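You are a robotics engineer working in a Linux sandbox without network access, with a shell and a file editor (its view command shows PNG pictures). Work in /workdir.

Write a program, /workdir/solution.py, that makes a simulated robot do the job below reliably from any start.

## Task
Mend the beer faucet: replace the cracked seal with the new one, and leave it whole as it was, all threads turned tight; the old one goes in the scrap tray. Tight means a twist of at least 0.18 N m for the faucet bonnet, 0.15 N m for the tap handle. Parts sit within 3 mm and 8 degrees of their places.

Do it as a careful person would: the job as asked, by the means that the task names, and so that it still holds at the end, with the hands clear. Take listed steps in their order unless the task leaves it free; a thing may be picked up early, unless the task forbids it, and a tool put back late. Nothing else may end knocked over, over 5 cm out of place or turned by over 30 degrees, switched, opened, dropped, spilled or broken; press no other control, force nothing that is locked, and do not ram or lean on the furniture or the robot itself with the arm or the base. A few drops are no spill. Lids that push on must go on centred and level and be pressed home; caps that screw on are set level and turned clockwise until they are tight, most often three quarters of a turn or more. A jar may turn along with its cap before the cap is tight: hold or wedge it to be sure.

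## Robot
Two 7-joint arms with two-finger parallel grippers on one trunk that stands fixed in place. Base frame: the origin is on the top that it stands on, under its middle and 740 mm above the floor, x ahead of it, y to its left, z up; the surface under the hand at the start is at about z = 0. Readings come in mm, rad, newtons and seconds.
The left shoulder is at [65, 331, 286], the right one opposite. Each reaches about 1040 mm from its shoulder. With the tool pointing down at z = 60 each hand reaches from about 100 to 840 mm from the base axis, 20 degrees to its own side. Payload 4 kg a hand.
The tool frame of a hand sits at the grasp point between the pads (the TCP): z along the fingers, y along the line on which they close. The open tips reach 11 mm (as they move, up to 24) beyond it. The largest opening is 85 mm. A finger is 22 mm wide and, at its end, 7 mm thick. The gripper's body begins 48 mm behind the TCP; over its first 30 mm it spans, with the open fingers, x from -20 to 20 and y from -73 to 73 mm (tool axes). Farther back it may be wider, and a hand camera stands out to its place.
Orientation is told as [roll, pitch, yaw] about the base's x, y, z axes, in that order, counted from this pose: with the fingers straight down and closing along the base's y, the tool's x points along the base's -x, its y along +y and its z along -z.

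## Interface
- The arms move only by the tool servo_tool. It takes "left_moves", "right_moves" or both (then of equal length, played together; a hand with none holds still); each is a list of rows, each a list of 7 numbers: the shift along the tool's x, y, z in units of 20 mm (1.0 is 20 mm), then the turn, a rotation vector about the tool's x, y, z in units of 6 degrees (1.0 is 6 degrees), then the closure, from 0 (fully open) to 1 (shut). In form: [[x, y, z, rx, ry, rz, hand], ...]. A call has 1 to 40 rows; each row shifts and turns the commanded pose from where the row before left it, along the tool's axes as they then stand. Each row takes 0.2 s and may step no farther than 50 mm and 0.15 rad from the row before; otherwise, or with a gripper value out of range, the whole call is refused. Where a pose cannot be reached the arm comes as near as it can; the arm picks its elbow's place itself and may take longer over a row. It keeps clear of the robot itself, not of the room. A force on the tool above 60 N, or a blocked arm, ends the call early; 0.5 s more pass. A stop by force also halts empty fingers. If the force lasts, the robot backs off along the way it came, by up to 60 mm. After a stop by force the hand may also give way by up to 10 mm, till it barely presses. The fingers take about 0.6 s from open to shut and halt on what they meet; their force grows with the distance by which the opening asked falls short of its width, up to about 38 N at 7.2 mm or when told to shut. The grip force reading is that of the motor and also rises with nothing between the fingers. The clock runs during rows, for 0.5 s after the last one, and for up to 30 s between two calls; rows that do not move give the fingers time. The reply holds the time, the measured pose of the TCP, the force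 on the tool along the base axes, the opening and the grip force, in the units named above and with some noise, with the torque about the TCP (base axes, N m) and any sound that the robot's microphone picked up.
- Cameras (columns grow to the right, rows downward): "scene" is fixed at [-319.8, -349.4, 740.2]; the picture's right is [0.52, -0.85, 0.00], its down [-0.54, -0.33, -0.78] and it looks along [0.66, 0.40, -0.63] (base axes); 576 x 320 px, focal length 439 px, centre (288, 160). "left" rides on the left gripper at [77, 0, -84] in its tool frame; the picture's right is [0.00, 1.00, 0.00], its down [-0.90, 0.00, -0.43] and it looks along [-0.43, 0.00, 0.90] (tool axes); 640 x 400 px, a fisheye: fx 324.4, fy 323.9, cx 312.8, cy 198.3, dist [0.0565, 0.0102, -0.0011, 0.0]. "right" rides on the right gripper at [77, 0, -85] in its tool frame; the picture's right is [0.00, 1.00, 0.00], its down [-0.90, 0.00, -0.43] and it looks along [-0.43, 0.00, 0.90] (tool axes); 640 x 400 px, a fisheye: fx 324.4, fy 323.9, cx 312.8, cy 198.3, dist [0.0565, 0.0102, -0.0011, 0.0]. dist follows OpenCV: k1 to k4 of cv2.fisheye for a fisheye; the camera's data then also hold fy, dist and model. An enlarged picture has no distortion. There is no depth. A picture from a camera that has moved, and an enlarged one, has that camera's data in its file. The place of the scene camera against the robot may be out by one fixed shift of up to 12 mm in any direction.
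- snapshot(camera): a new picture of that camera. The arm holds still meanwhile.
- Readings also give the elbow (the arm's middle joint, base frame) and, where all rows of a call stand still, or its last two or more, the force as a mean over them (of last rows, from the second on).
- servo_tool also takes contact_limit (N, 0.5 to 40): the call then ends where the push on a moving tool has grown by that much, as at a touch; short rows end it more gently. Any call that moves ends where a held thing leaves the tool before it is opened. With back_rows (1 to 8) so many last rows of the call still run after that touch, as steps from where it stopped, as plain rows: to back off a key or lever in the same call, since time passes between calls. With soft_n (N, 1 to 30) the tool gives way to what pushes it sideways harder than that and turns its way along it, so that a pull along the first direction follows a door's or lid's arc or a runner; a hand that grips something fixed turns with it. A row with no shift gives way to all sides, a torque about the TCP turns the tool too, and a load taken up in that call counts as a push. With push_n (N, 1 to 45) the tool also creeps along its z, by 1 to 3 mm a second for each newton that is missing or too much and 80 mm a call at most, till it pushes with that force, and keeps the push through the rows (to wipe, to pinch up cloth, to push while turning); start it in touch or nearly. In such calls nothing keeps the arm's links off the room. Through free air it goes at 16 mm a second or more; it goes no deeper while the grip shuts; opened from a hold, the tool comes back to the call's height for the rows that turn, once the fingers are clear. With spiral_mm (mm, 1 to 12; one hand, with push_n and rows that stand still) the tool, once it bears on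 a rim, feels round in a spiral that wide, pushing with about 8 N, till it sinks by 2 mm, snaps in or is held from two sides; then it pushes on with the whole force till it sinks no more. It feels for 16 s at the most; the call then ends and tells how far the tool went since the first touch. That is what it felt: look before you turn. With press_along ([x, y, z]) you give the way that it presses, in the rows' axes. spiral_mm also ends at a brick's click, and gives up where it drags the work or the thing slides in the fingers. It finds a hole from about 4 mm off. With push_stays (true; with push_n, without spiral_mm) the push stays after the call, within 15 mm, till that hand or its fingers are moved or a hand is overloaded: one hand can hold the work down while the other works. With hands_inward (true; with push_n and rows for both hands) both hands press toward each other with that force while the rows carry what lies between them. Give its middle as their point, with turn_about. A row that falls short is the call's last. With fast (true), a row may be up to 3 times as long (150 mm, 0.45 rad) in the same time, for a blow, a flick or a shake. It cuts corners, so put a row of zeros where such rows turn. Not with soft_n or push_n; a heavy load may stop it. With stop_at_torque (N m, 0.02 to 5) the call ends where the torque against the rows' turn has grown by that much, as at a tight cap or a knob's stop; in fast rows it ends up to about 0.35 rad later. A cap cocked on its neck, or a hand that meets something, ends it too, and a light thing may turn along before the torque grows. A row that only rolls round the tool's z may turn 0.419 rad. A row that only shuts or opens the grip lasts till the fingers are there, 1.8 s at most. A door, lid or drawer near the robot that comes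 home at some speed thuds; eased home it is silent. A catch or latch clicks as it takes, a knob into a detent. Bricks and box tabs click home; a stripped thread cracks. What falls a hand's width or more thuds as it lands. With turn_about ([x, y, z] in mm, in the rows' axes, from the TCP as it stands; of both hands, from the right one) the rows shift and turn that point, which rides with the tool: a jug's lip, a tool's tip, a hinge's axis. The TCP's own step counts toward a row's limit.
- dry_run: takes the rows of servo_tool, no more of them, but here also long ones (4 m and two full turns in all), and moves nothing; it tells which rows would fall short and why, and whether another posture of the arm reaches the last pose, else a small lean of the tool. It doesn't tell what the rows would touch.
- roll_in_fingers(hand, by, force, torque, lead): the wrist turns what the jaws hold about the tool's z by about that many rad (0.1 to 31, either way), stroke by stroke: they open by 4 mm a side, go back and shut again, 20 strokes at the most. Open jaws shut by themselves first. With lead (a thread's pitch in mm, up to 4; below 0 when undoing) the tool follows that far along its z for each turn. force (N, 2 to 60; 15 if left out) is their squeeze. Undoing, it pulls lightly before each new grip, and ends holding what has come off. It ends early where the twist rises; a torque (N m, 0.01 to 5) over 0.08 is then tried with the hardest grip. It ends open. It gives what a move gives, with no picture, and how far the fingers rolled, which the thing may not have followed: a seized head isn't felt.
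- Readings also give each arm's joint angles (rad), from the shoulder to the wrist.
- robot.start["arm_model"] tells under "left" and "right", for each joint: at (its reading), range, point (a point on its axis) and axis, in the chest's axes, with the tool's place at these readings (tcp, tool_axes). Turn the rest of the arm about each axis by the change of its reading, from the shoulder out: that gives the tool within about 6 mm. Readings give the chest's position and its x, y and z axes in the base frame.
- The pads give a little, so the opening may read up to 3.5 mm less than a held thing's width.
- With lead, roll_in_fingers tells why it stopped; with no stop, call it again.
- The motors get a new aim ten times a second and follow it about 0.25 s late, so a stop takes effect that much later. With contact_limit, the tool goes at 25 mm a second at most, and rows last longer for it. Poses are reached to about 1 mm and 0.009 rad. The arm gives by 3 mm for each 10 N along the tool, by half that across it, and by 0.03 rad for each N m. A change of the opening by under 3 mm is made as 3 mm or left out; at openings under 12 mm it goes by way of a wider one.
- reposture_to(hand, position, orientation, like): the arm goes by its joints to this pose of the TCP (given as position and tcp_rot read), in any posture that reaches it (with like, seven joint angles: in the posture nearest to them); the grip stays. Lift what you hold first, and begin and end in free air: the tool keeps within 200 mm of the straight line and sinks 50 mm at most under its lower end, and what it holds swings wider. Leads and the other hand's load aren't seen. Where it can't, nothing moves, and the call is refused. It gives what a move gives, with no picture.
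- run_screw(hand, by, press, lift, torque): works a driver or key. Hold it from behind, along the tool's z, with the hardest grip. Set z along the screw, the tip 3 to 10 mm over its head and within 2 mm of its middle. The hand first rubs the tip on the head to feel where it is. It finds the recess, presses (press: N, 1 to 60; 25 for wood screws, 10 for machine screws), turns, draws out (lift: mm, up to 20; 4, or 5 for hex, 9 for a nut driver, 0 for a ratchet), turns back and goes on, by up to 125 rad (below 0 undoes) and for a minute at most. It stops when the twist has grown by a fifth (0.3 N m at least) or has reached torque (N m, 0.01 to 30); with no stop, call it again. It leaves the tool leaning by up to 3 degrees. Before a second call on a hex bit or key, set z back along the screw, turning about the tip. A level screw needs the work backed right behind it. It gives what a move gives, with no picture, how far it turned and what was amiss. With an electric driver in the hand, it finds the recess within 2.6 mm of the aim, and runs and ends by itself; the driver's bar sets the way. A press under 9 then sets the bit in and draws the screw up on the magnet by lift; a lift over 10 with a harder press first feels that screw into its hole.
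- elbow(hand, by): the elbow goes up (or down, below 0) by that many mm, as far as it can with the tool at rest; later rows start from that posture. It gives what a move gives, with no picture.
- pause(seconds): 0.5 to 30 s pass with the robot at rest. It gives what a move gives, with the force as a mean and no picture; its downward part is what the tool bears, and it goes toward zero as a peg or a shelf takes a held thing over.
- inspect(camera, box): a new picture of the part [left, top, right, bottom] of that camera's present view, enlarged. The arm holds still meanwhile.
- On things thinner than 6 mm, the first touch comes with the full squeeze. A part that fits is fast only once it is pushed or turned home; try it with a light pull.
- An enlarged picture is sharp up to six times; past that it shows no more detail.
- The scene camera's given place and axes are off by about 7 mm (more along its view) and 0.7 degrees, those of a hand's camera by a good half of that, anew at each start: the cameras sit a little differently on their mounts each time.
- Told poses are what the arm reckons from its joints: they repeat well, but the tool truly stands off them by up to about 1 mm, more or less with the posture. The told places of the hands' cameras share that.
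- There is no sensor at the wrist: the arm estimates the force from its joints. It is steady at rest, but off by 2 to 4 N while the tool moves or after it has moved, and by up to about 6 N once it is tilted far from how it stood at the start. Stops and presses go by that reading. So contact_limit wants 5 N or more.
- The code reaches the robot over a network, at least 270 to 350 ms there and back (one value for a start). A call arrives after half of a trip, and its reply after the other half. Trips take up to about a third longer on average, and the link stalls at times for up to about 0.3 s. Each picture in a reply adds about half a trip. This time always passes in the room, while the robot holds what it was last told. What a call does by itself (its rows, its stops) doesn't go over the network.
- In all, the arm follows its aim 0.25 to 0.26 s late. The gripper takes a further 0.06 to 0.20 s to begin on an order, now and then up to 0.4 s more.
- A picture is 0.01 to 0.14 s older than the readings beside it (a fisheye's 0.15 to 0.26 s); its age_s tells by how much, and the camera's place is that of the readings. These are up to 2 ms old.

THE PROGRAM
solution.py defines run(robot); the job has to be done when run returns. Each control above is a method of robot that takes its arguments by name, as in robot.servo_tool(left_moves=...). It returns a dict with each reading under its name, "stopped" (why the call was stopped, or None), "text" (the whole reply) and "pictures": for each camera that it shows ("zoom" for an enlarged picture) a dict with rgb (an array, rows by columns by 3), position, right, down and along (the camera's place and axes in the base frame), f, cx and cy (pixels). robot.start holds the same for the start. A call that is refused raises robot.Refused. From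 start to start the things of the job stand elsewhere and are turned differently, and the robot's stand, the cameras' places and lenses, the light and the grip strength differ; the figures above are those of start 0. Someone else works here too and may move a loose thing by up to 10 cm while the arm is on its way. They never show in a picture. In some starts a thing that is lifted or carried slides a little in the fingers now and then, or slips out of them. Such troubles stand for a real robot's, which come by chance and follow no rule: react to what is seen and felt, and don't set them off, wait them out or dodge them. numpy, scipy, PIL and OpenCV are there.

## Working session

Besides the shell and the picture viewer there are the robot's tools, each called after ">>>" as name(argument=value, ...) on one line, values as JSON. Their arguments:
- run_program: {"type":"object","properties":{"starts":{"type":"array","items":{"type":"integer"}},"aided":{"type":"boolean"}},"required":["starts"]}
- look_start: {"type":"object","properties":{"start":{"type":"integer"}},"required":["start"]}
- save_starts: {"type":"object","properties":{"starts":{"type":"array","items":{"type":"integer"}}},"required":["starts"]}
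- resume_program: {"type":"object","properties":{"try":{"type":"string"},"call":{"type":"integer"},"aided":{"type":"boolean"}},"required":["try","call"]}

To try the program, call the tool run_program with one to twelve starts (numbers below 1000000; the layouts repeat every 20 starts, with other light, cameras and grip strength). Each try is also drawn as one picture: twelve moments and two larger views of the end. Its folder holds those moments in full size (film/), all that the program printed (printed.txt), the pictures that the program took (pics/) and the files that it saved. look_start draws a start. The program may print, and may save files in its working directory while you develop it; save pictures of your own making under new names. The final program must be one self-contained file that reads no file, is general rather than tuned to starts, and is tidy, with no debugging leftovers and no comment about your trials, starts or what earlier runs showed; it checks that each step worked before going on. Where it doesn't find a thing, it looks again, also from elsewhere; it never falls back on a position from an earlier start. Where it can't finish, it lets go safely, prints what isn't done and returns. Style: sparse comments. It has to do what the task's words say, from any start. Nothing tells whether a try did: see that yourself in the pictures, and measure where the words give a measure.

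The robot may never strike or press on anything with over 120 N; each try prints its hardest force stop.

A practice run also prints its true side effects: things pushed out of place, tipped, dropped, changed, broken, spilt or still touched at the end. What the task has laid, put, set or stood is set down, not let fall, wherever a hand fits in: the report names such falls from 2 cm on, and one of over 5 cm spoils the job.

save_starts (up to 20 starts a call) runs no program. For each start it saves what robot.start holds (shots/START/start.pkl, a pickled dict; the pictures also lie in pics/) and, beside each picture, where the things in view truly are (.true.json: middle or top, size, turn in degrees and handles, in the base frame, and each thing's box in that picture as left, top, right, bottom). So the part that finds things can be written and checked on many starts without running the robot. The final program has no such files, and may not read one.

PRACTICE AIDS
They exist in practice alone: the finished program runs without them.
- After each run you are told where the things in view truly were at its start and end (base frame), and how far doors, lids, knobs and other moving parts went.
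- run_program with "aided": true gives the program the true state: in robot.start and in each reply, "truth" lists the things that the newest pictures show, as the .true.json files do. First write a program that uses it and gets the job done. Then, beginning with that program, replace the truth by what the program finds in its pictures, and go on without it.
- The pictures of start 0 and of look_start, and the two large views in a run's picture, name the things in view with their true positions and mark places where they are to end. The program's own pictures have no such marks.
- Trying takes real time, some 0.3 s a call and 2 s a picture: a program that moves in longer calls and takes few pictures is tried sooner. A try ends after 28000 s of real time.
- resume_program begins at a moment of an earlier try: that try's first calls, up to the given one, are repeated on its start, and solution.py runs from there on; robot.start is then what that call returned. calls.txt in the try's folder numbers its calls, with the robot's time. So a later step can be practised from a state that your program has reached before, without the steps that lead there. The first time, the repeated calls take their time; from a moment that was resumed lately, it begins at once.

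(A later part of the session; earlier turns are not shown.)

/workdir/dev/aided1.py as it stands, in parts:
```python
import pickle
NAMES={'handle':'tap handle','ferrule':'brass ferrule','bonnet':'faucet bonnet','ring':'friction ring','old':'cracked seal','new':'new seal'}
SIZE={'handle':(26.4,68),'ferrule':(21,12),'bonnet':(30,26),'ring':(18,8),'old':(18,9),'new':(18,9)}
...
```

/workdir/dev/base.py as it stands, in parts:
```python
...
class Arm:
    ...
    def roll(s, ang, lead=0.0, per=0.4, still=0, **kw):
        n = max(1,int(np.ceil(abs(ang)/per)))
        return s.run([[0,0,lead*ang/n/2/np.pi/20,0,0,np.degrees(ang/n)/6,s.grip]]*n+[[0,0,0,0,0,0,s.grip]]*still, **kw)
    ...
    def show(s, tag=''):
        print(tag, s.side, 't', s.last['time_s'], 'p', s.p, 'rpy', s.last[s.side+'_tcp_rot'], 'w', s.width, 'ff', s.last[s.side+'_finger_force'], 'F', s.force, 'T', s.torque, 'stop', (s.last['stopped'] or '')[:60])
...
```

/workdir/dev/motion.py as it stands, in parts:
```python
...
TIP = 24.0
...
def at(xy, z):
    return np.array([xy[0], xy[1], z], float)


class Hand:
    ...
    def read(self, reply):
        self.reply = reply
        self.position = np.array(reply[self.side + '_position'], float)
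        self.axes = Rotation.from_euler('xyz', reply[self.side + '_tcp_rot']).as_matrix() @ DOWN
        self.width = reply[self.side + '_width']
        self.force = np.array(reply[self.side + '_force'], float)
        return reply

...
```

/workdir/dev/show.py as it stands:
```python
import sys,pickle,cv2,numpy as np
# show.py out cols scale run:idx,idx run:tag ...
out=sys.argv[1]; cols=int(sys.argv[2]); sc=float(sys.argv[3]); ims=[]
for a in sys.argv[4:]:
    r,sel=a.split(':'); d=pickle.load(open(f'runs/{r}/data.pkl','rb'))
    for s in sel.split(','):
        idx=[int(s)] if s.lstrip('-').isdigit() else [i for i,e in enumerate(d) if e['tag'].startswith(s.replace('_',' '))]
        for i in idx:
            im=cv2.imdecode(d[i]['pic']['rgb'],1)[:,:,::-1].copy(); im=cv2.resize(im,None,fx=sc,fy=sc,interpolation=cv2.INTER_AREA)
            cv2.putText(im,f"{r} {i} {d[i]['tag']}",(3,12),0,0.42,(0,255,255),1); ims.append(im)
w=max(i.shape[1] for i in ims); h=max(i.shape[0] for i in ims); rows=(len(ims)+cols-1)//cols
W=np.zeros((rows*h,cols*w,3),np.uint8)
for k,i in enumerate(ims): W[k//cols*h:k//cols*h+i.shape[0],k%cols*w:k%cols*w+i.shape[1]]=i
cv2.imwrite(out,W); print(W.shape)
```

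View /tmp/v/a.png

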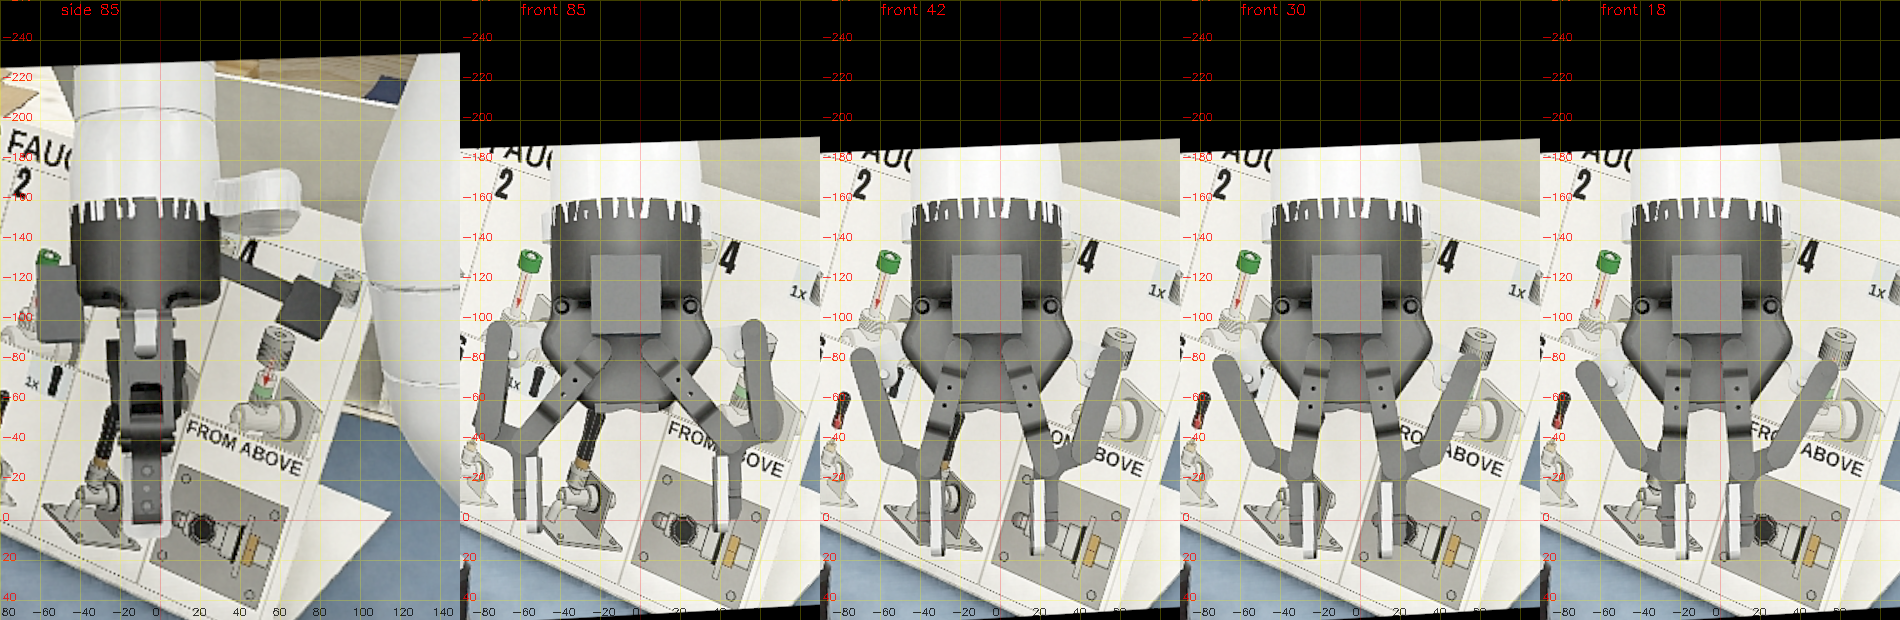

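View /tmp/v/b.png

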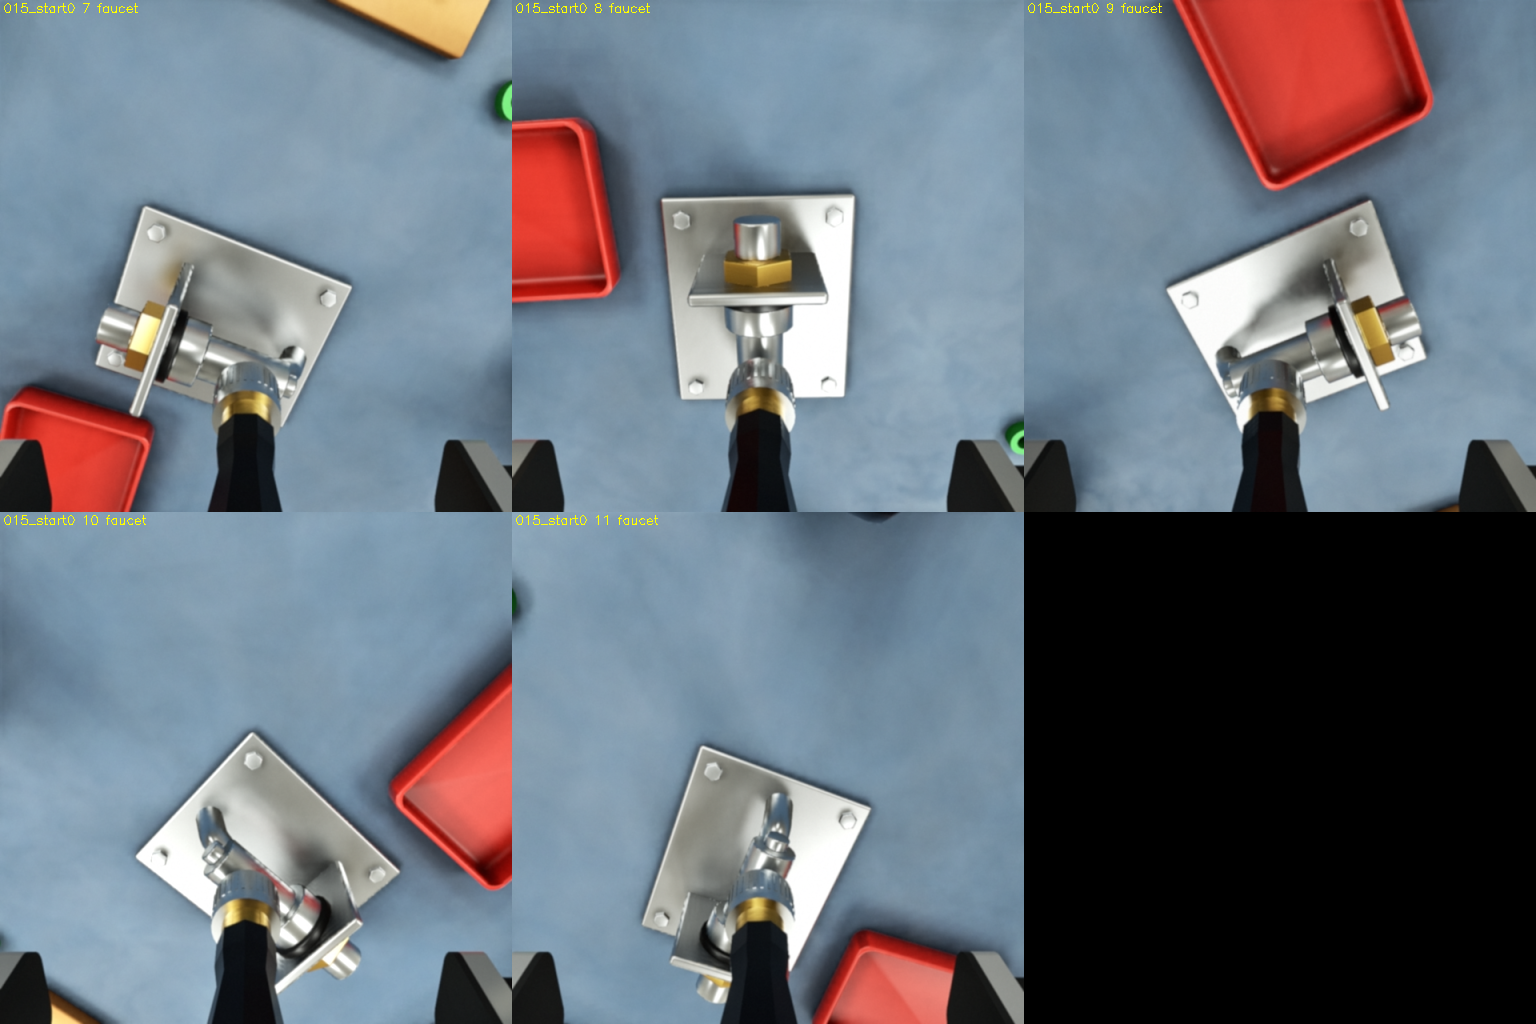

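```bash
cd /workdir
python3 -c "
import pickle
d=pickle.load(open('runs/013_start1/data.pkl','rb'))
for i in (0,8): print({k:v for k,v in d[i]['pic'].items() if k!='rgb'})
"; python3 dev/show.py /tmp/v/a.png 4 0.72 014_start2:8,9,near_handle,held_handle 014_start9:8,10,near_handle,over_handle 014_start15:lost 014_start8:lost 014_start12:0,4
```

```text
{'position': array([ 325.7, -106. ,  434.4]), 'right': array([-0.9973, -0.0736, -0.0014]), 'down': array([-0.0671,  0.9013,  0.4278]), 'along': array([-0.0301,  0.4268, -0.9039]), 'f': 324.4, 'cx': 312.8, 'cy': 198.3, 'fy': 323.9, 'dist': array([ 0.0565,  0.0102, -0.0011,  0.    ]), 'model': 'fisheye', 'age_s': 0.245}
{'position': array([103.9, -42.7, 284.4]), 'right': array([-0.4251,  0.9052, -0.    ]), 'down': array([0.8157, 0.3831, 0.4336]), 'along': array([ 0.3924,  0.1843, -0.9011]), 'f': 978.5, 'cx': 319.0, 'cy': 290.6, 'age_s': 0.251}
(1383, 1844, 3)
```

View /tmp/v/a.png

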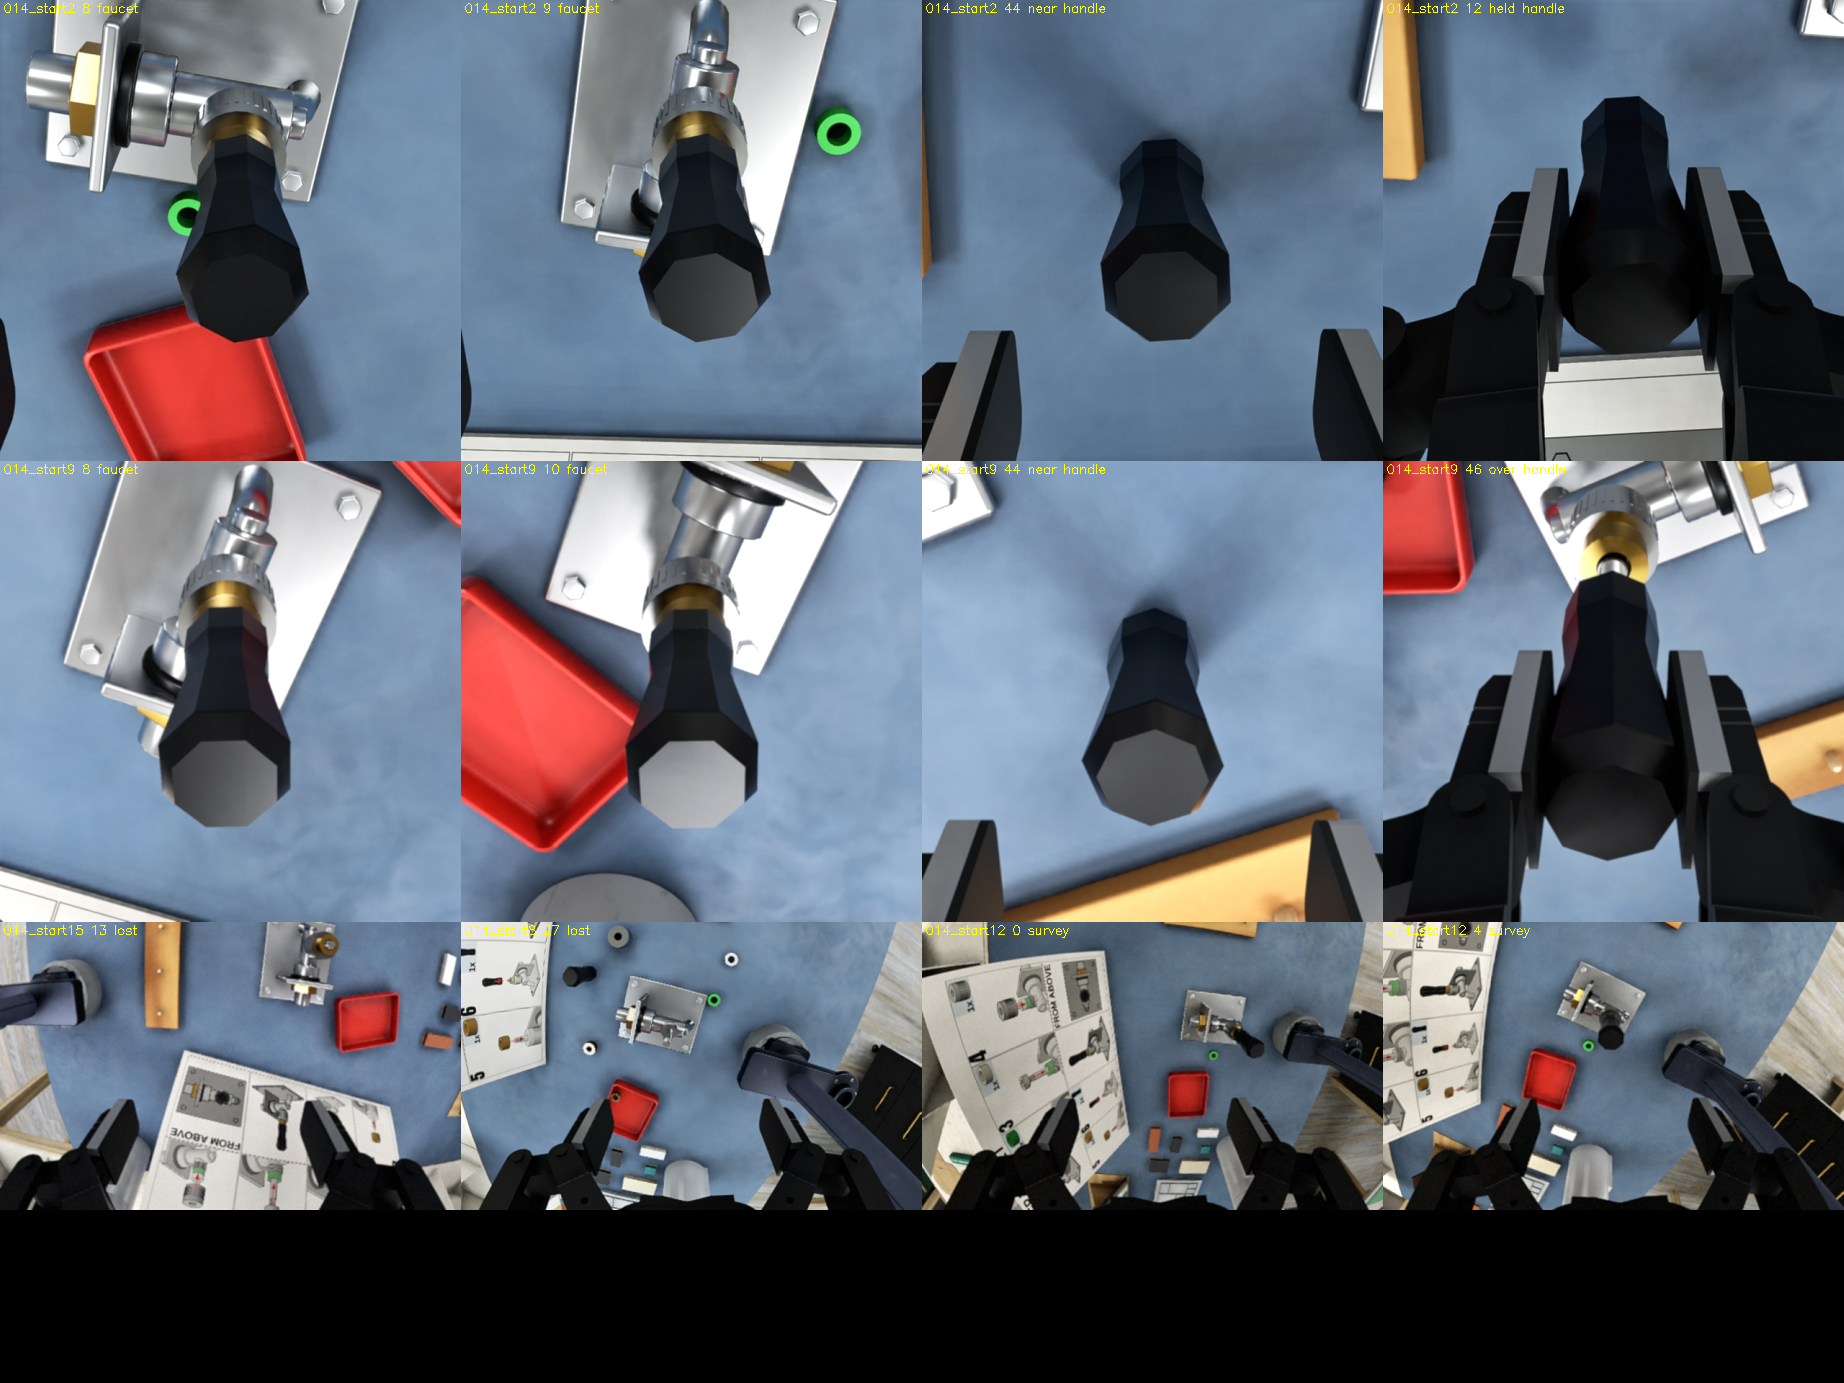

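```bash
cd /workdir && cat > dev/vision.py <<'E'
class Solid:
    """A turned part: a closed (radius, height) outline swept round z in flat sides."""

    def __init__(self, outline, sides=32):
        self.outline, self.sides = np.array(outline, float), sides
        self.radius, self.height = self.outline.max(0)
        self.section = np.zeros((int(self.height * 8) + 2, int(self.radius * 8) + 2), np.uint8)
        cv2.fillPoly(self.section, [np.rint(self.outline * 8).astype(np.int32)], 1)
        self.section = cv2.erode(self.section, np.ones((3, 3), np.uint8), borderType=cv2.BORDER_REPLICATE)
        self.section[[0, -1]] = 0
        angle = (np.arange(sides) + 0.5) * 2 * np.pi / sides
        corner = np.c_[np.cos(angle), np.sin(angle)] / np.cos(np.pi / sides)
        self.corners = np.array([np.c_[r * corner, np.full(sides, z)] for r, z in self.outline])
        slope = unit(np.roll(self.outline, -1, 0) - self.outline)
        out = unit(corner + np.roll(corner, -1, 0))
        self.normals = np.array([np.c_[dz * out, np.full(sides, -dr)] for dr, dz in slope])
        self.sharp = np.sum(slope * np.roll(slope, 1, 0), 1) < 0.75

    def contains(self, points):
        x, y, z = np.moveaxis(points, -1, 0)
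        side = 2 * np.pi / self.sides
        r = np.hypot(x, y) * np.cos((np.arctan2(y, x) + side / 2) % side - side / 2)
        rows, columns = self.section.shape
        return self.section[np.clip(np.rint(z * 8), 0, rows - 1).astype(int),
                            np.clip(np.rint(r * 8), 0, columns - 1).astype(int)] > 0

    def edges(self, eye, spacing):
        front = np.sum((eye - self.corners) * self.normals, 2) > 0
        below = np.roll(front, 1, 0)
        rims = (front != below) | (front & self.sharp[:, None])
        flanks = front != np.roll(front, 1, 1)
        start = np.r_[self.corners[rims], self.corners[flanks]]
        end = np.r_[np.roll(self.corners, -1, 1)[rims], np.roll(self.corners, -1, 0)[flanks]]
        return along(start, end, spacing)


def along(start, end, spacing):
    length = np.linalg.norm(end - start, axis=1)
    reach = np.cumsum(length)
    s = np.arange(spacing / 2, reach[-1], spacing)
    i = np.searchsorted(reach, s)
    way = (end - start)[i] / length[i, None]
    return end[i] - way * (reach[i] - s)[:, None], way


class Shape:
    """Solids on one axis, each with the height of its foot. Those under `hidden` only cover the others."""

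    def __init__(self, solids, hidden=()):
        self.solids, self.hidden = list(solids), list(hidden)

    def edges(self, eye, spacing):
        points, ways = [], []
        for solid, foot in self.solids:
            p, w = solid.edges(eye - foot * UP, spacing)
            points.append(p + foot * UP)
            ways.append(w)
        points, ways = np.vstack(points), np.vstack(ways)
        rays = points[:, None] + unit(eye - points)[:, None] * np.geomspace(0.4, 110, 70)[:, None]
        seen = np.ones(len(points), bool)
        for solid, foot in self.solids + self.hidden:
            seen &= ~solid.contains(rays - foot * UP).any(1)
        return points[seen], ways[seen]


class Pose:
    def __init__(self, position, axes=None):
        self.position = np.array(position, float)
        self.axes = np.eye(3) if axes is None else axes

    def __call__(self, points):
        return points @ self.axes.T + self.position

    def local(self, points):
        return (points - self.position) @ self.axes

    def moved(self, twist):
        return Pose(self.position + twist[:3], Rotation.from_rotvec(twist[3:]).as_matrix() @ self.axes)


class View:
    def __init__(self, picture, hand):
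        self.hand, self.rgb = hand, picture['rgb']
        self.tool, self.width = Pose(hand.position, hand.axes), hand.width
        self.told = Pose(picture['position'], np.c_[picture['right'], picture['down'], picture['along']])
        self.focal = np.array([picture['f'], picture.get('fy', picture['f'])])
        self.centre = np.array([picture['cx'], picture['cy']])
        self.bend = picture.get('dist')
        self.size = np.array(self.rgb.shape[1::-1])
        self.tone = np.sqrt(cv2.GaussianBlur(self.rgb.astype(np.float32), (0, 0), 0.9) / 255 + 0.02)

    def camera(self, mount=None):
        mount = self.hand.mount if mount is None else mount
        return self.told.moved((mount.reshape(2, 3) @ self.tool.axes.T).ravel())

    def project(self, points, mount=None):
        p = self.camera(mount).local(points)
        if self.bend is None:
            return self.centre + self.focal * p[..., :2] / np.maximum(p[..., 2:], 1e-3)
        r = np.linalg.norm(p[..., :2], axis=-1, keepdims=True) + 1e-9
        t = np.arctan2(r, p[..., 2:])
        return self.centre + self.focal * p[..., :2] / r * t * np.polyval([*self.bend[::-1], 1.0], t * t)

    def scale(self, point):
        return self.focal[0] / np.linalg.norm(point - self.told.position)

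    def shows(self, points, margin=3):
        pixels = self.project(points)
        inside = np.all((pixels > margin) & (pixels < self.size - 1 - margin), -1)
        return inside & ~self.behind_fingers(points)

    def behind_fingers(self, points):
        eye, p = self.tool.local(self.camera().position), self.tool.local(points)
        hidden = np.zeros(p.shape[:-1], bool)
        for x in (12.0, 0.0, -12.0):
            t = (eye[0] - x) / np.maximum(eye[0] - p[..., 0], 1e-3)
            y, z = np.abs(eye[1] + t * (p[..., 1] - eye[1])), eye[2] + t * (p[..., 2] - eye[2])
            finger = (z < TIP + 1) & (y > self.width / 2 - 1.2) & (y < self.width / 2 + 16 + np.maximum(-z, 0))
            hidden |= (t < 1.02) & (finger | (z < -22))
        return hidden

    def outline(self, shape, pose, spacing):
        points, ways = shape.edges(pose.local(self.camera().position), spacing)
        seen = self.shows(pose(points))
        points, ways = points[seen], ways[seen]
        pixels = self.project(pose(points))
        ahead = unit(self.project(pose(points + 0.05 * ways)) - pixels)
        return points, pixels, ahead[:, ::-1] * [1, -1]

    def nearest_edges(self, pixels, normals, reach):
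        steps = np.arange(-np.ceil(reach) - 1.5, np.ceil(reach) + 2, 0.5)
        line = pixels[:, None] + steps[:, None] * normals[:, None]
        aside = normals[:, None, ::-1] * [1.5, -1.5]
        tone = sum(sample(self.tone, line + k * aside) for k in (-1, 0, 1)) / 3
        slope = np.linalg.norm(tone[:, 2:] - tone[:, :-2], axis=2)
        left, mid, right, steps = slope[:, :-2], slope[:, 1:-1], slope[:, 2:], steps[2:-2]
        peak = (mid >= left) & (mid > right)
        weight = peak * mid / (mid + 0.03) * np.exp(-(steps / reach) ** 2)
        best = np.arange(len(pixels)), weight.argmax(1)
        offset = steps[best[1]] + 0.25 * (right - left)[best] / np.maximum((2 * mid - left - right)[best], 1e-6)
        return offset, np.clip(peak[best] * mid[best] / 0.02 - 0.3, 0, 1)


def sample(image, pixels):
    pixels = pixels.astype(np.float32)
    return cv2.remap(image, pixels[..., 0], pixels[..., 1], cv2.INTER_LINEAR, borderMode=cv2.BORDER_REPLICATE)


def refine(shape, pose, views, slack, mount_slack=None, reaches=(1.6, 1.0, 0.6, 0.4)):
    """Fits the shape's edges to the views. Returns the pose, the camera's mount and the share of edge that fits."""
    slack = np.asarray(slack, float)
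    n, start = len(slack), views[0].hand.mount
    mount_slack = np.zeros((0, 6)) if mount_slack is None else mount_slack
    guess, share = np.zeros(n + len(mount_slack)), 0.0

    def state(x):
        return pose.moved(x[:n] @ slack), start + x[n:] @ mount_slack

    def gaps(x):
        now, mount = state(x)
        return np.concatenate([np.sum((view.project(now(points), mount) - found) * normals, 1)
                               for view, points, found, normals in pairs])

    for reach in reaches:
        now, mount = state(guess)
        pairs, weights, spread = [], [], []
        for view in views:
            points, _, normals = view.outline(shape, now, 1.2)
            if len(points) < 10:
                continue
            pixels, scale = view.project(now(points), mount), view.scale(now.position)
            offset, weight = view.nearest_edges(pixels, normals, max(reach * scale, 2.0))
            pairs.append((view, points, pixels + offset[:, None] * normals, normals))
            weights.append(weight)
            spread.append(np.full(len(points), max(0.3 * reach * scale, 0.6)))
        if not pairs:
            break
        weights, spread = np.concatenate(weights), np.concatenate(spread)
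        for _ in range(4):
            gap = gaps(guess)
            slopes = np.array([gaps(guess + step) - gap for step in np.eye(len(guess)) * 1e-3]) * 1e3
            trust = weights / (spread ** 2 + gap ** 2) / (1 + (gap / spread) ** 2)
            guess -= np.linalg.solve(slopes * trust @ slopes.T + np.eye(len(guess)), slopes * trust @ gap + guess)
        share = np.mean(weights * (np.abs(gaps(guess)) < 2 * spread))
    return (*state(guess), share)
E
cat > dev/h.py <<'E'
import pickle,glob,sys,time,types
src=open('dev/motion.py').read()+'''
UP=np.array([0,0,1.])
def unit(v): return v/(np.linalg.norm(v,axis=-1,keepdims=True)+1e-12)
'''+open('dev/vision.py').read()
exec(src)
np.set_printoptions(suppress=True,linewidth=200,precision=2)
NAMES={'handle':'tap handle','ferrule':'brass ferrule','bonnet':'faucet bonnet','ring':'friction ring','old':'cracked seal','new':'new seal'}
def load(run):
    D=pickle.load(open(f'runs/{run}/data.pkl','rb')); hands={}
    for e in D:
        H=hands.setdefault(e['side'],types.SimpleNamespace(mount=np.zeros(6),side=e['side']))
        H.position,H.axes,H.width=e['p'],e['R'],e['w']
        e['view']=View({**e['pic'],'rgb':cv2.imdecode(e['pic']['rgb'],1)},H)
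    return D
def tagged(D,t): return [e for e in D if e['tag'].startswith(t)]
def draw(view,items,text=''):
    im=view.rgb[:,:,::-1].copy()
    for shape,pose in items:
        _,px,_=view.outline(shape,pose,1.2)
        for u,v in px: cv2.circle(im,(int(u*16),int(v*16)),16,(0,0,255),-1,cv2.LINE_AA,4)
    cv2.putText(im,text,(3,16),0,0.6,(0,255,255),2); return im
def mont(ims,cols,out='/tmp/v/a.png',sc=1):
    ims=[cv2.resize(i,None,fx=sc,fy=sc,interpolation=cv2.INTER_AREA) for i in ims]
    w=max(i.shape[1] for i in ims); h=max(i.shape[0] for i in ims); W=np.zeros(((len(ims)+cols-1)//cols*h,cols*w,3),np.uint8)
    for k,i in enumerate(ims): W[k//cols*h:k//cols*h+i.shape[0],k%cols*w:k%cols*w+i.shape[1]]=i
    cv2.imwrite(out,W)
def tube(ri,ro,h): return Solid([(ri,0),(ro,0),(ro,h),(ri,h)])
def yawed(p,a): return Pose(p,Rotation.from_euler('z',a).as_matrix())
RUNS=sorted(f.split('/')[1] for f in glob.glob('runs/01[234]_start*/data.pkl'))
E
cat > /tmp/t1.py <<'E'
exec(open('dev/h.py').read())
handle=Solid([(4,0),(10.5,0),(11.5,12),(9.5,24),(13.5,61),(10.5,68),(0,68),(0,14),(4,14)],8)
ferrule=tube(5.2,10.5,12); bonnet=Solid([(11.5,0),(14.6,0),(14.6,26),(5.2,26),(5.2,22),(11.5,22)])
S=Shape([(handle,102),(ferrule,90),(bonnet,64)])
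D=load('014_start9'); E=tagged(D,'faucet'); t=E[0]['truth']['tap handle']
pose=yawed(at(t['centre'],0),np.radians(t['yaw'])); ims=[]
for e in E:
    best=None
    for dx in np.arange(-6,7,2):
      for dy in np.arange(-6,7,2):
        r=refine(S,pose.moved(np.array([dx,dy,0,0,0,0.])),[e['view']],np.diag([3,3,3,0,0,.1]),reaches=(1.6,.6))
        if best is None or r[2]>best[2]: best=r
    print(best[0].position,best[2]); ims.append(draw(e['view'],[(S,best[0])]))
mont(ims,2,sc=1.4)
E
time python3 /tmp/t1.py
```

```text
[223.08  38.01   0.02] 0.27520597
[222.82  37.95   0.57] 0.36864543
[220.82  39.8    0.06] 0.27808687
[222.88  41.89  -0.34] 0.34670788
real	0m5.173s
user	0m5.042s
sys	0m0.318s
```

View /tmp/v/a.png

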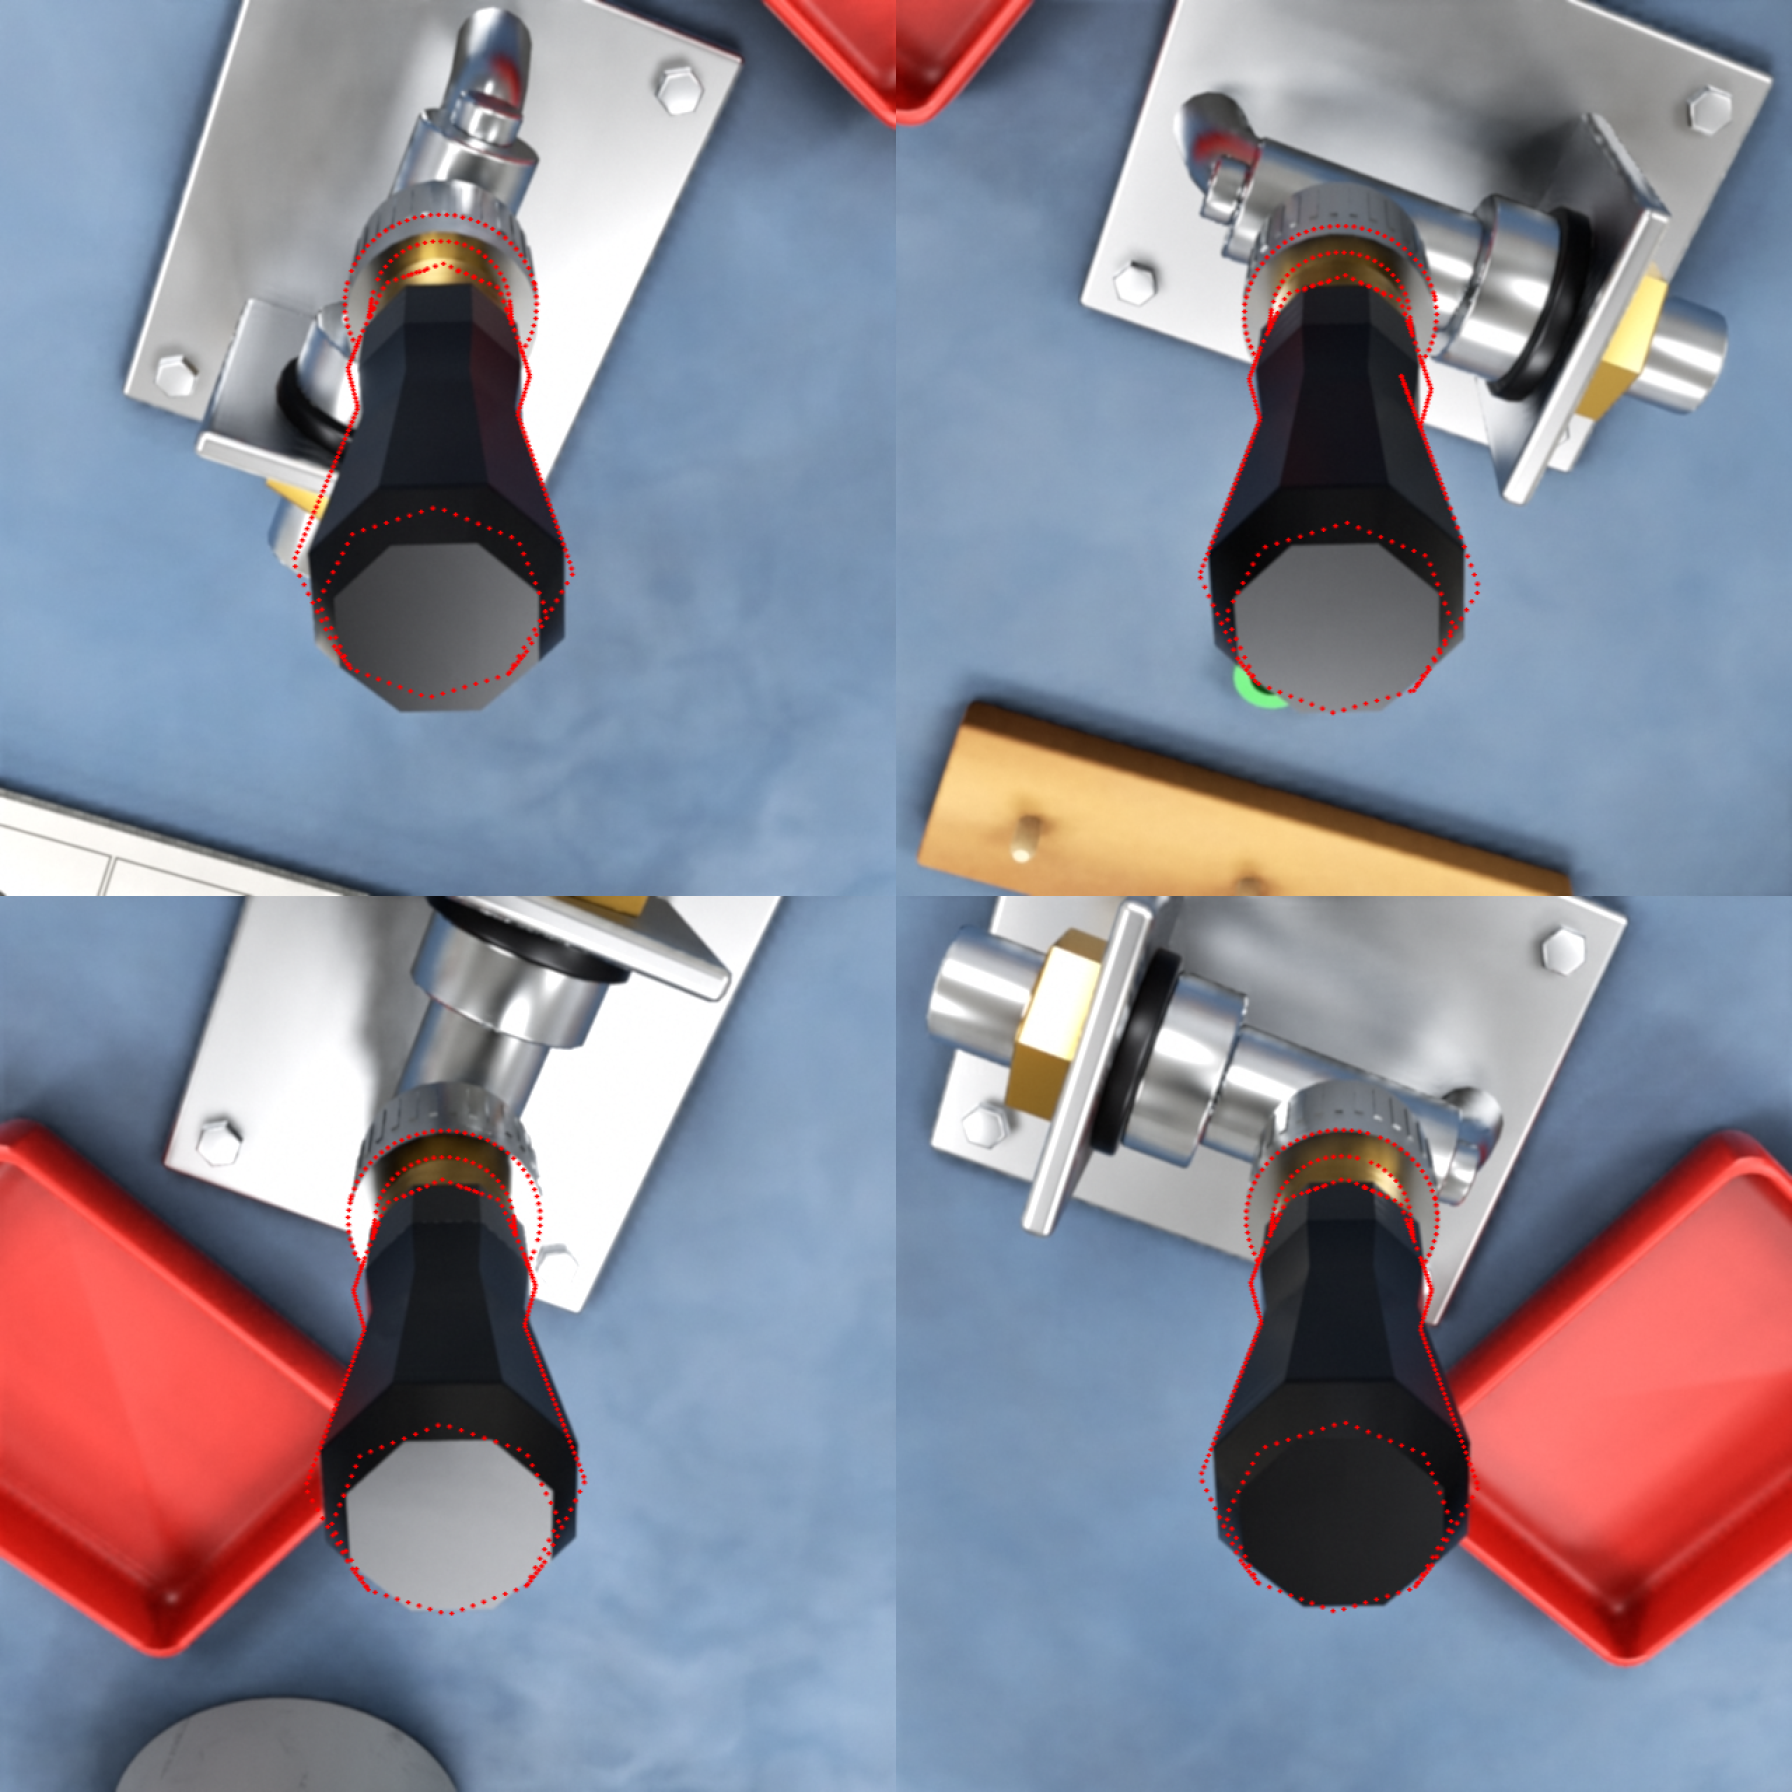

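```bash
cd /workdir && python3 - <<'E'
s=open('dev/vision.py').read()
s=s.replace("int(self.radius * 8) + 2)","int(self.radius * 8) + 4)").replace("angle = (np.arange(sides) + 0.5) * 2 * np.pi / sides","angle = np.arange(sides) * 2 * np.pi / sides")
s=s.replace("np.cos((np.arctan2(y, x) + side / 2) % side - side / 2)","np.cos(np.arctan2(y, x) % side - side / 2)")
s=s.replace("""        self.tone = np.sqrt(cv2.GaussianBlur(self.rgb.astype(np.float32), (0, 0), 0.9) / 255 + 0.02)
""","""        self.tone = np.sqrt(cv2.GaussianBlur(self.rgb.astype(np.float32), (0, 0), 0.9) / 255 + 0.02)
        self.maps = {}
""")
s=s.replace("""    def nearest_edges(""","""    def edge_map(self, shrink):
        \"\"\"How clearly an edge lies at each pixel, for eight directions of its normal.\"\"\"
        if shrink not in self.maps:
            tone = cv2.resize(self.tone, None, fx=1 / shrink, fy=1 / shrink, interpolation=cv2.INTER_AREA)
            dx, dy = (cv2.Sobel(tone, -1, *d, scale=0.25) for d in ((1, 0), (0, 1)))
            power = np.sum(dx * dx + dy * dy, 2) + 1e-9
            layers = []
            for a in np.arange(8) * np.pi / 8:
                part = np.sum((dx * np.cos(a) + dy * np.sin(a)) ** 2, 2)
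                layer = (part / (part + 0.05 ** 2) * (part / power) ** 4).astype(np.float32)
                layers.append(np.pad((cv2.dilate(layer, np.ones((3, 3))) + layer) / 2, 1))
            self.maps[shrink] = np.array(layers)
        return self.maps[shrink]

    def scores(self, shape, pose, shifts, step):
        \"\"\"How well the shape's edges are borne out, for each shift of the pose.\"\"\"
        points, _, normals = self.outline(shape, pose, 2.0)
        if len(points) < 12:
            return np.zeros(len(shifts))
        shrink = max(1, int(0.55 * step * self.scale(pose.position) + 0.5))
        layers = self.edge_map(shrink)
        direction = np.rint(np.arctan2(normals[:, 1], normals[:, 0]) * 8 / np.pi).astype(int) % 8
        pixels = (self.project(pose(points) + shifts[:, None]) + 0.5) / shrink + 1
        pixels = np.clip(pixels, 0, np.array(layers.shape[:0:-1]) - 1).astype(int)
        return layers[direction, pixels[..., 1], pixels[..., 0]].mean(1)

    def nearest_edges(""")
s+='''

def grid(*spans, step):
    """All shifts along the given (direction, half range) pairs."""
    counts = np.meshgrid(*[np.arange(-(half // step), half // step + 1) * step for _, half in spans])
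    return sum(count.reshape(-1, 1) * direction for count, (direction, _) in zip(counts, spans))


def best_fit(shape, poses, view, shifts, step, slack, tries=3):
    found = []
    for pose in poses:
        score = view.scores(shape, pose, shifts, step)
        for _ in range(tries):
            i = score.argmax()
            found.append((score[i], Pose(pose.position + shifts[i], pose.axes)))
            score[np.linalg.norm(shifts - shifts[i], axis=1) < 2.5 * step] = 0
    found.sort(key=lambda item: -item[0])
    fits = [refine(shape, pose, [view], slack) for _, pose in found[:tries]]
    pose, _, share = max(fits, key=lambda fit: fit[2])
    return pose, share
'''
open('dev/vision.py','w').write(s)
E
cat > /tmp/t2.py <<'E'
exec(open('dev/h.py').read())
X,Y,Z=np.eye(3)
P0=dict(h0=10.0,h1=11.2,hz1=8,h2=9.6,hz2=26,h3=13.3,hz3=61,h4=10.3,fo=10.5,fi=5.2,bo=14.8,bi=5.2,ro=9,ri=5.2,so=9,si=5.2,st=2.8,sc=111.5,sr=4,sz=103,s2=4.5,nr=11,nz=69)
try: P0.update(pickle.load(open('/tmp/P.pkl','rb')))
except Exception: pass
keys=list(P0)
def outl(p):
    t=lambda ri,ro,h:[(ri,0),(ro,0),(ro,h),(ri,h)]
    return dict(handle=[(4,0),(p['h0'],0),(p['h1'],p['hz1']),(p['h2'],p['hz2']),(p['h3'],p['hz3']),(p['h4'],68),(0,68),(0,14),(4,14)],
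      ferrule=t(p['fi'],p['fo'],12),ring=t(p['ri'],p['ro'],8),new=t(p['si'],p['so'],9),old=t(p['si'],p['so'],9),
      bonnet=[(11.5,0),(p['bo'],0),(p['bo'],26),(p['bi'],26),(p['bi'],22),(11.5,22)],
      stem=[(0,60),(p['nr'],60),(p['nr'],p['nz']),(p['s2'],p['nz']),(p['s2'],p['sz']),(p['sr'],p['sz']),(p['sr'],p['sc']),(p['st'],114),(0,114)])
def solids(p): return {k:Solid(o,8 if k=='handle' else 32) for k,o in outl(p).items()}
def bind(k,so,pts):
    side=2*np.pi/so.sides; r=np.hypot(pts[:,0],pts[:,1])*np.cos(np.arctan2(pts[:,1],pts[:,0])%side-side/2); q=np.c_[r,pts[:,2]]
    a=so.outline; b=np.roll(a,-1,0); t=np.clip(((q[:,None]-a)*(b-a)).sum(2)/((b-a)**2).sum(1),0,1)
    d=np.linalg.norm(a+t[...,None]*(b-a)-q[:,None],axis=2); i=d.argmin(1); return i,t[np.arange(len(i)),i],pts[:,:2]/np.maximum(r,1e-6)[:,None]
def run(name):
    D=load(name); p=dict(P0); S=solids(p); items=[]; H=tagged(D,'faucet')[0]['view'].hand
    E=tagged(D,'faucet'); t=E[0]['truth']['tap handle']; F=yawed(at(t['centre'],0),np.radians(t['yaw']))
    full=[('handle',102),('ferrule',90),('bonnet',64)]; sh=lambda l,h=():Shape([(S[k],z) for k,z in l],[(S[k],z) for k,z in h])
    # seed the mount from per-view fits
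    A=[];B=[]
    for e in E:
        q,s=best_fit(sh(full),[F],e['view'],grid((X,9),(Y,9),(Z,7),step=1),1,np.diag([2,2,2,0,0,.05])); A.append(np.c_[-e['R'],np.eye(3)[:,:2]]); B.append(q.position)
    x=np.linalg.lstsq(np.vstack(A),np.concatenate(B),rcond=None)[0]; H.mount=np.r_[x[:3],0,0,0]; F.position[:2]=x[3:]
    vs=[e['view'] for e in E+tagged(D,'survey')[4:]]
    F,H.mount,s=refine(sh(full),F,vs,np.diag([2,2,.3,0,0,.05]),np.diag([3,3,3,.006,.006,.006]))
    items.append([full,(),F,vs,np.diag([2,2,.3,0,0,.05])])
    for e in D:
        tg=e['tag'].split()
        if tg[0] in('near','held','over') and e['w']>5 and NAMES[tg[1]] in e['truth']:
            k=tg[1]; t=e['truth'][NAMES[k]]; q=yawed(np.array(t['centre'])-[0,0,S[k].height/2],np.radians(t['yaw']))
            sl=np.diag([2,2,.5,0,0,.05]) if tg[0]=='near' else np.diag([2,2,1,.02,.02,.05])
            if tg[0]=='near': q.position[2]=0
            q,s=best_fit(sh([(k,0)]),[q],e['view'],grid((X,3),(Y,3),step=.5),.5,sl); items.append([[(k,0)],(),q,[e['view']],sl])
        if e['tag']=='stack bare': items.append([[('stem',0)],(),F,[e['view']],np.diag([.5,.5,.3,0,0,.001])])
    off=np.cumsum([len(keys)+6]+[6]*len(items)); x=np.zeros(off[-1]); m0=H.mount.copy(); ms=np.array([3,3,3,.006,.006,.006])
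    sig=np.array([3 if 'hz' in k else .7 for k in keys]); PP=lambda x:{k:P0[k]+x[i]*sig[i] for i,k in enumerate(keys)}
    for reach in (1.2,.8,.5,.35,.35):
        S=solids(PP(x)); H.mount=m0+x[len(keys):off[0]]*ms; pairs=[]
        for j,(l,h,q,vs,sl) in enumerate(items):
            now=q.moved(x[off[j]:off[j+1]]@sl)
            for v in vs:
                for k,z in l:
                    pts,px,n=v.outline(sh([(k,z)],[o for o in l if o[0]!=k]),now,1.0)
                    if len(pts)<3: continue
                    sc=v.scale(now.position); o,w=v.nearest_edges(px,n,max(reach*sc,2)); pairs.append((j,v,k,z,bind(k,S[k],pts-[0,0,z]),px+o[:,None]*n,n,w,max(.3*reach*sc,.6)))
        def gaps(x):
            O={k:np.array(o,float) for k,o in outl(PP(x)).items()}; m=m0+x[len(keys):off[0]]*ms; out=[]
            for j,v,k,z,(i,t,d),f,n,w,s in pairs:
                q=O[k][i]+t[:,None]*(np.roll(O[k],-1,0)-O[k])[i]; pts=np.c_[d*q[:,:1],q[:,1]+z]
                out.append(((v.project(items[j][2].moved(x[off[j]:off[j+1]]@items[j][4])(pts),m)-f)*n).sum(1))
            return np.concatenate(out)
        W=np.concatenate([p[7] for p in pairs]); sp=np.concatenate([np.full(len(p[7]),p[8]) for p in pairs])
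        g=gaps(x); J=np.array([gaps(x+s)-g for s in np.eye(len(x))*1e-3])*1e3
        for _ in range(5):
            tr=W/(sp**2+g**2)/(1+(g/sp)**2); d=-np.linalg.solve(J*tr@J.T+np.eye(len(x)),J*tr@g+x); x+=d; g=g+d@J
    print(name,'mount',H.mount[:3],np.degrees(H.mount[3:]),'F',F.position,'share %.2f'%np.mean(W*(abs(g)<2*sp)),flush=True)
    return PP(x),[(sh(l),q.moved(x[off[j]:off[j+1]]@sl),vs[0]) for j,(l,h,q,vs,sl) in enumerate(items)]
R=[run(n) for n in sys.argv[1:]]
V=np.array([[r[0][k] for k in keys] for r in R]); med=np.median(V,0)
print(' '.join('%s=%.2f(%.2f)'%z for z in zip(keys,med,V.std(0)))); pickle.dump(dict(zip(keys,med)),open('/tmp/P.pkl','wb'))
mont([draw(v,[(s,q)]) for s,q,v in R[-1][1]],4,sc=.7)
E
rm -f /tmp/P.pkl; time python3 /tmp/t2.py 014_start2 014_start6 014_start7 014_start9;  python3 /tmp/t2.py 014_start10 014_start11 014_start13 013_start3 013_start1 014_start9
```

```text
014_start2 mount [ 2.77 -3.56 -7.4 ] [-0.44 -0.31  0.17] F [340.59  77.37   0.02] share 0.80
014_start6 mount [-2.1   0.03 10.39] [-0.1   0.02 -0.14] F [222.84  40.61  -0.02] share 0.78
014_start7 mount [ 3.15 -6.21 -0.96] [ 0.02  0.21 -0.21] F [339.44  76.42  -0.04] share 0.74
014_start9 mount [ 3.93  1.06 -0.55] [-0.09 -0.32  0.37] F [222.88  39.19   0.  ] share 0.78
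h0=11.00(0.34) h1=11.06(0.11) hz1=13.25(1.32) h2=9.63(0.05) hz2=26.12(0.29) h3=13.23(0.09) hz3=61.58(0.36) h4=10.20(0.08) fo=10.46(0.05) fi=5.27(0.03) bo=14.71(0.09) bi=5.46(0.03) ro=9.08(0.06) ri=5.22(0.02) so=9.11(0.04) si=5.23(0.02) st=2.96(0.07) sc=112.38(0.11) sr=3.92(0.08) sz=103.30(0.19) s2=4.43(0.07) nr=10.37(0.04) nz=68.67(0.21)
014_start10 mount [-4.38 -1.8   2.41] [-0.3  -0.21  0.48] F [222.88  40.43  -0.08] share 0.82
014_start11 mount [0.89 4.81 1.87] [0.11 0.19 1.11] F [222.72  40.24   0.03] share 0.81
014_start13 mount [-0.5   3.51  2.29] [-0.1   0.15  1.05] F [340.6   76.69  -0.05] share 0.81
013_start3 mount [-2.74  2.31  2.98] [ 0.01  0.09 -0.24] F [ 221.87 -159.37   -0.01] share 0.84
013_start1 mount [0.63 1.76 2.98] [ 0.06 -0.2   0.09] F [173.5   -9.79  -0.05] share 0.80
014_start9 mount [ 3.75  0.93 -0.42] [-0.09 -0.29  0.29] F [222.88  39.18   0.01] share 0.78
h0=11.03(0.02) h1=11.04(0.03) hz1=13.94(0.13) h2=9.67(0.02) hz2=26.02(0.07) h3=13.27(0.03) hz3=61.92(0.18) h4=10.22(0.04) fo=10.49(0.04) fi=5.27(0.02) bo=14.70(0.05) bi=5.46(0.01) ro=9.12(0.02) ri=5.24(0.01) so=9.15(0.02) si=5.27(0.01) st=2.98(0.05) sc=112.28(0.17) sr=3.94(0.03) sz=103.30(0.59) s2=4.47(0.01) nr=10.32(0.17) nz=68.74(0.59)
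real	0m20.171s
user	0m21.801s
sys	0m0.912s
```

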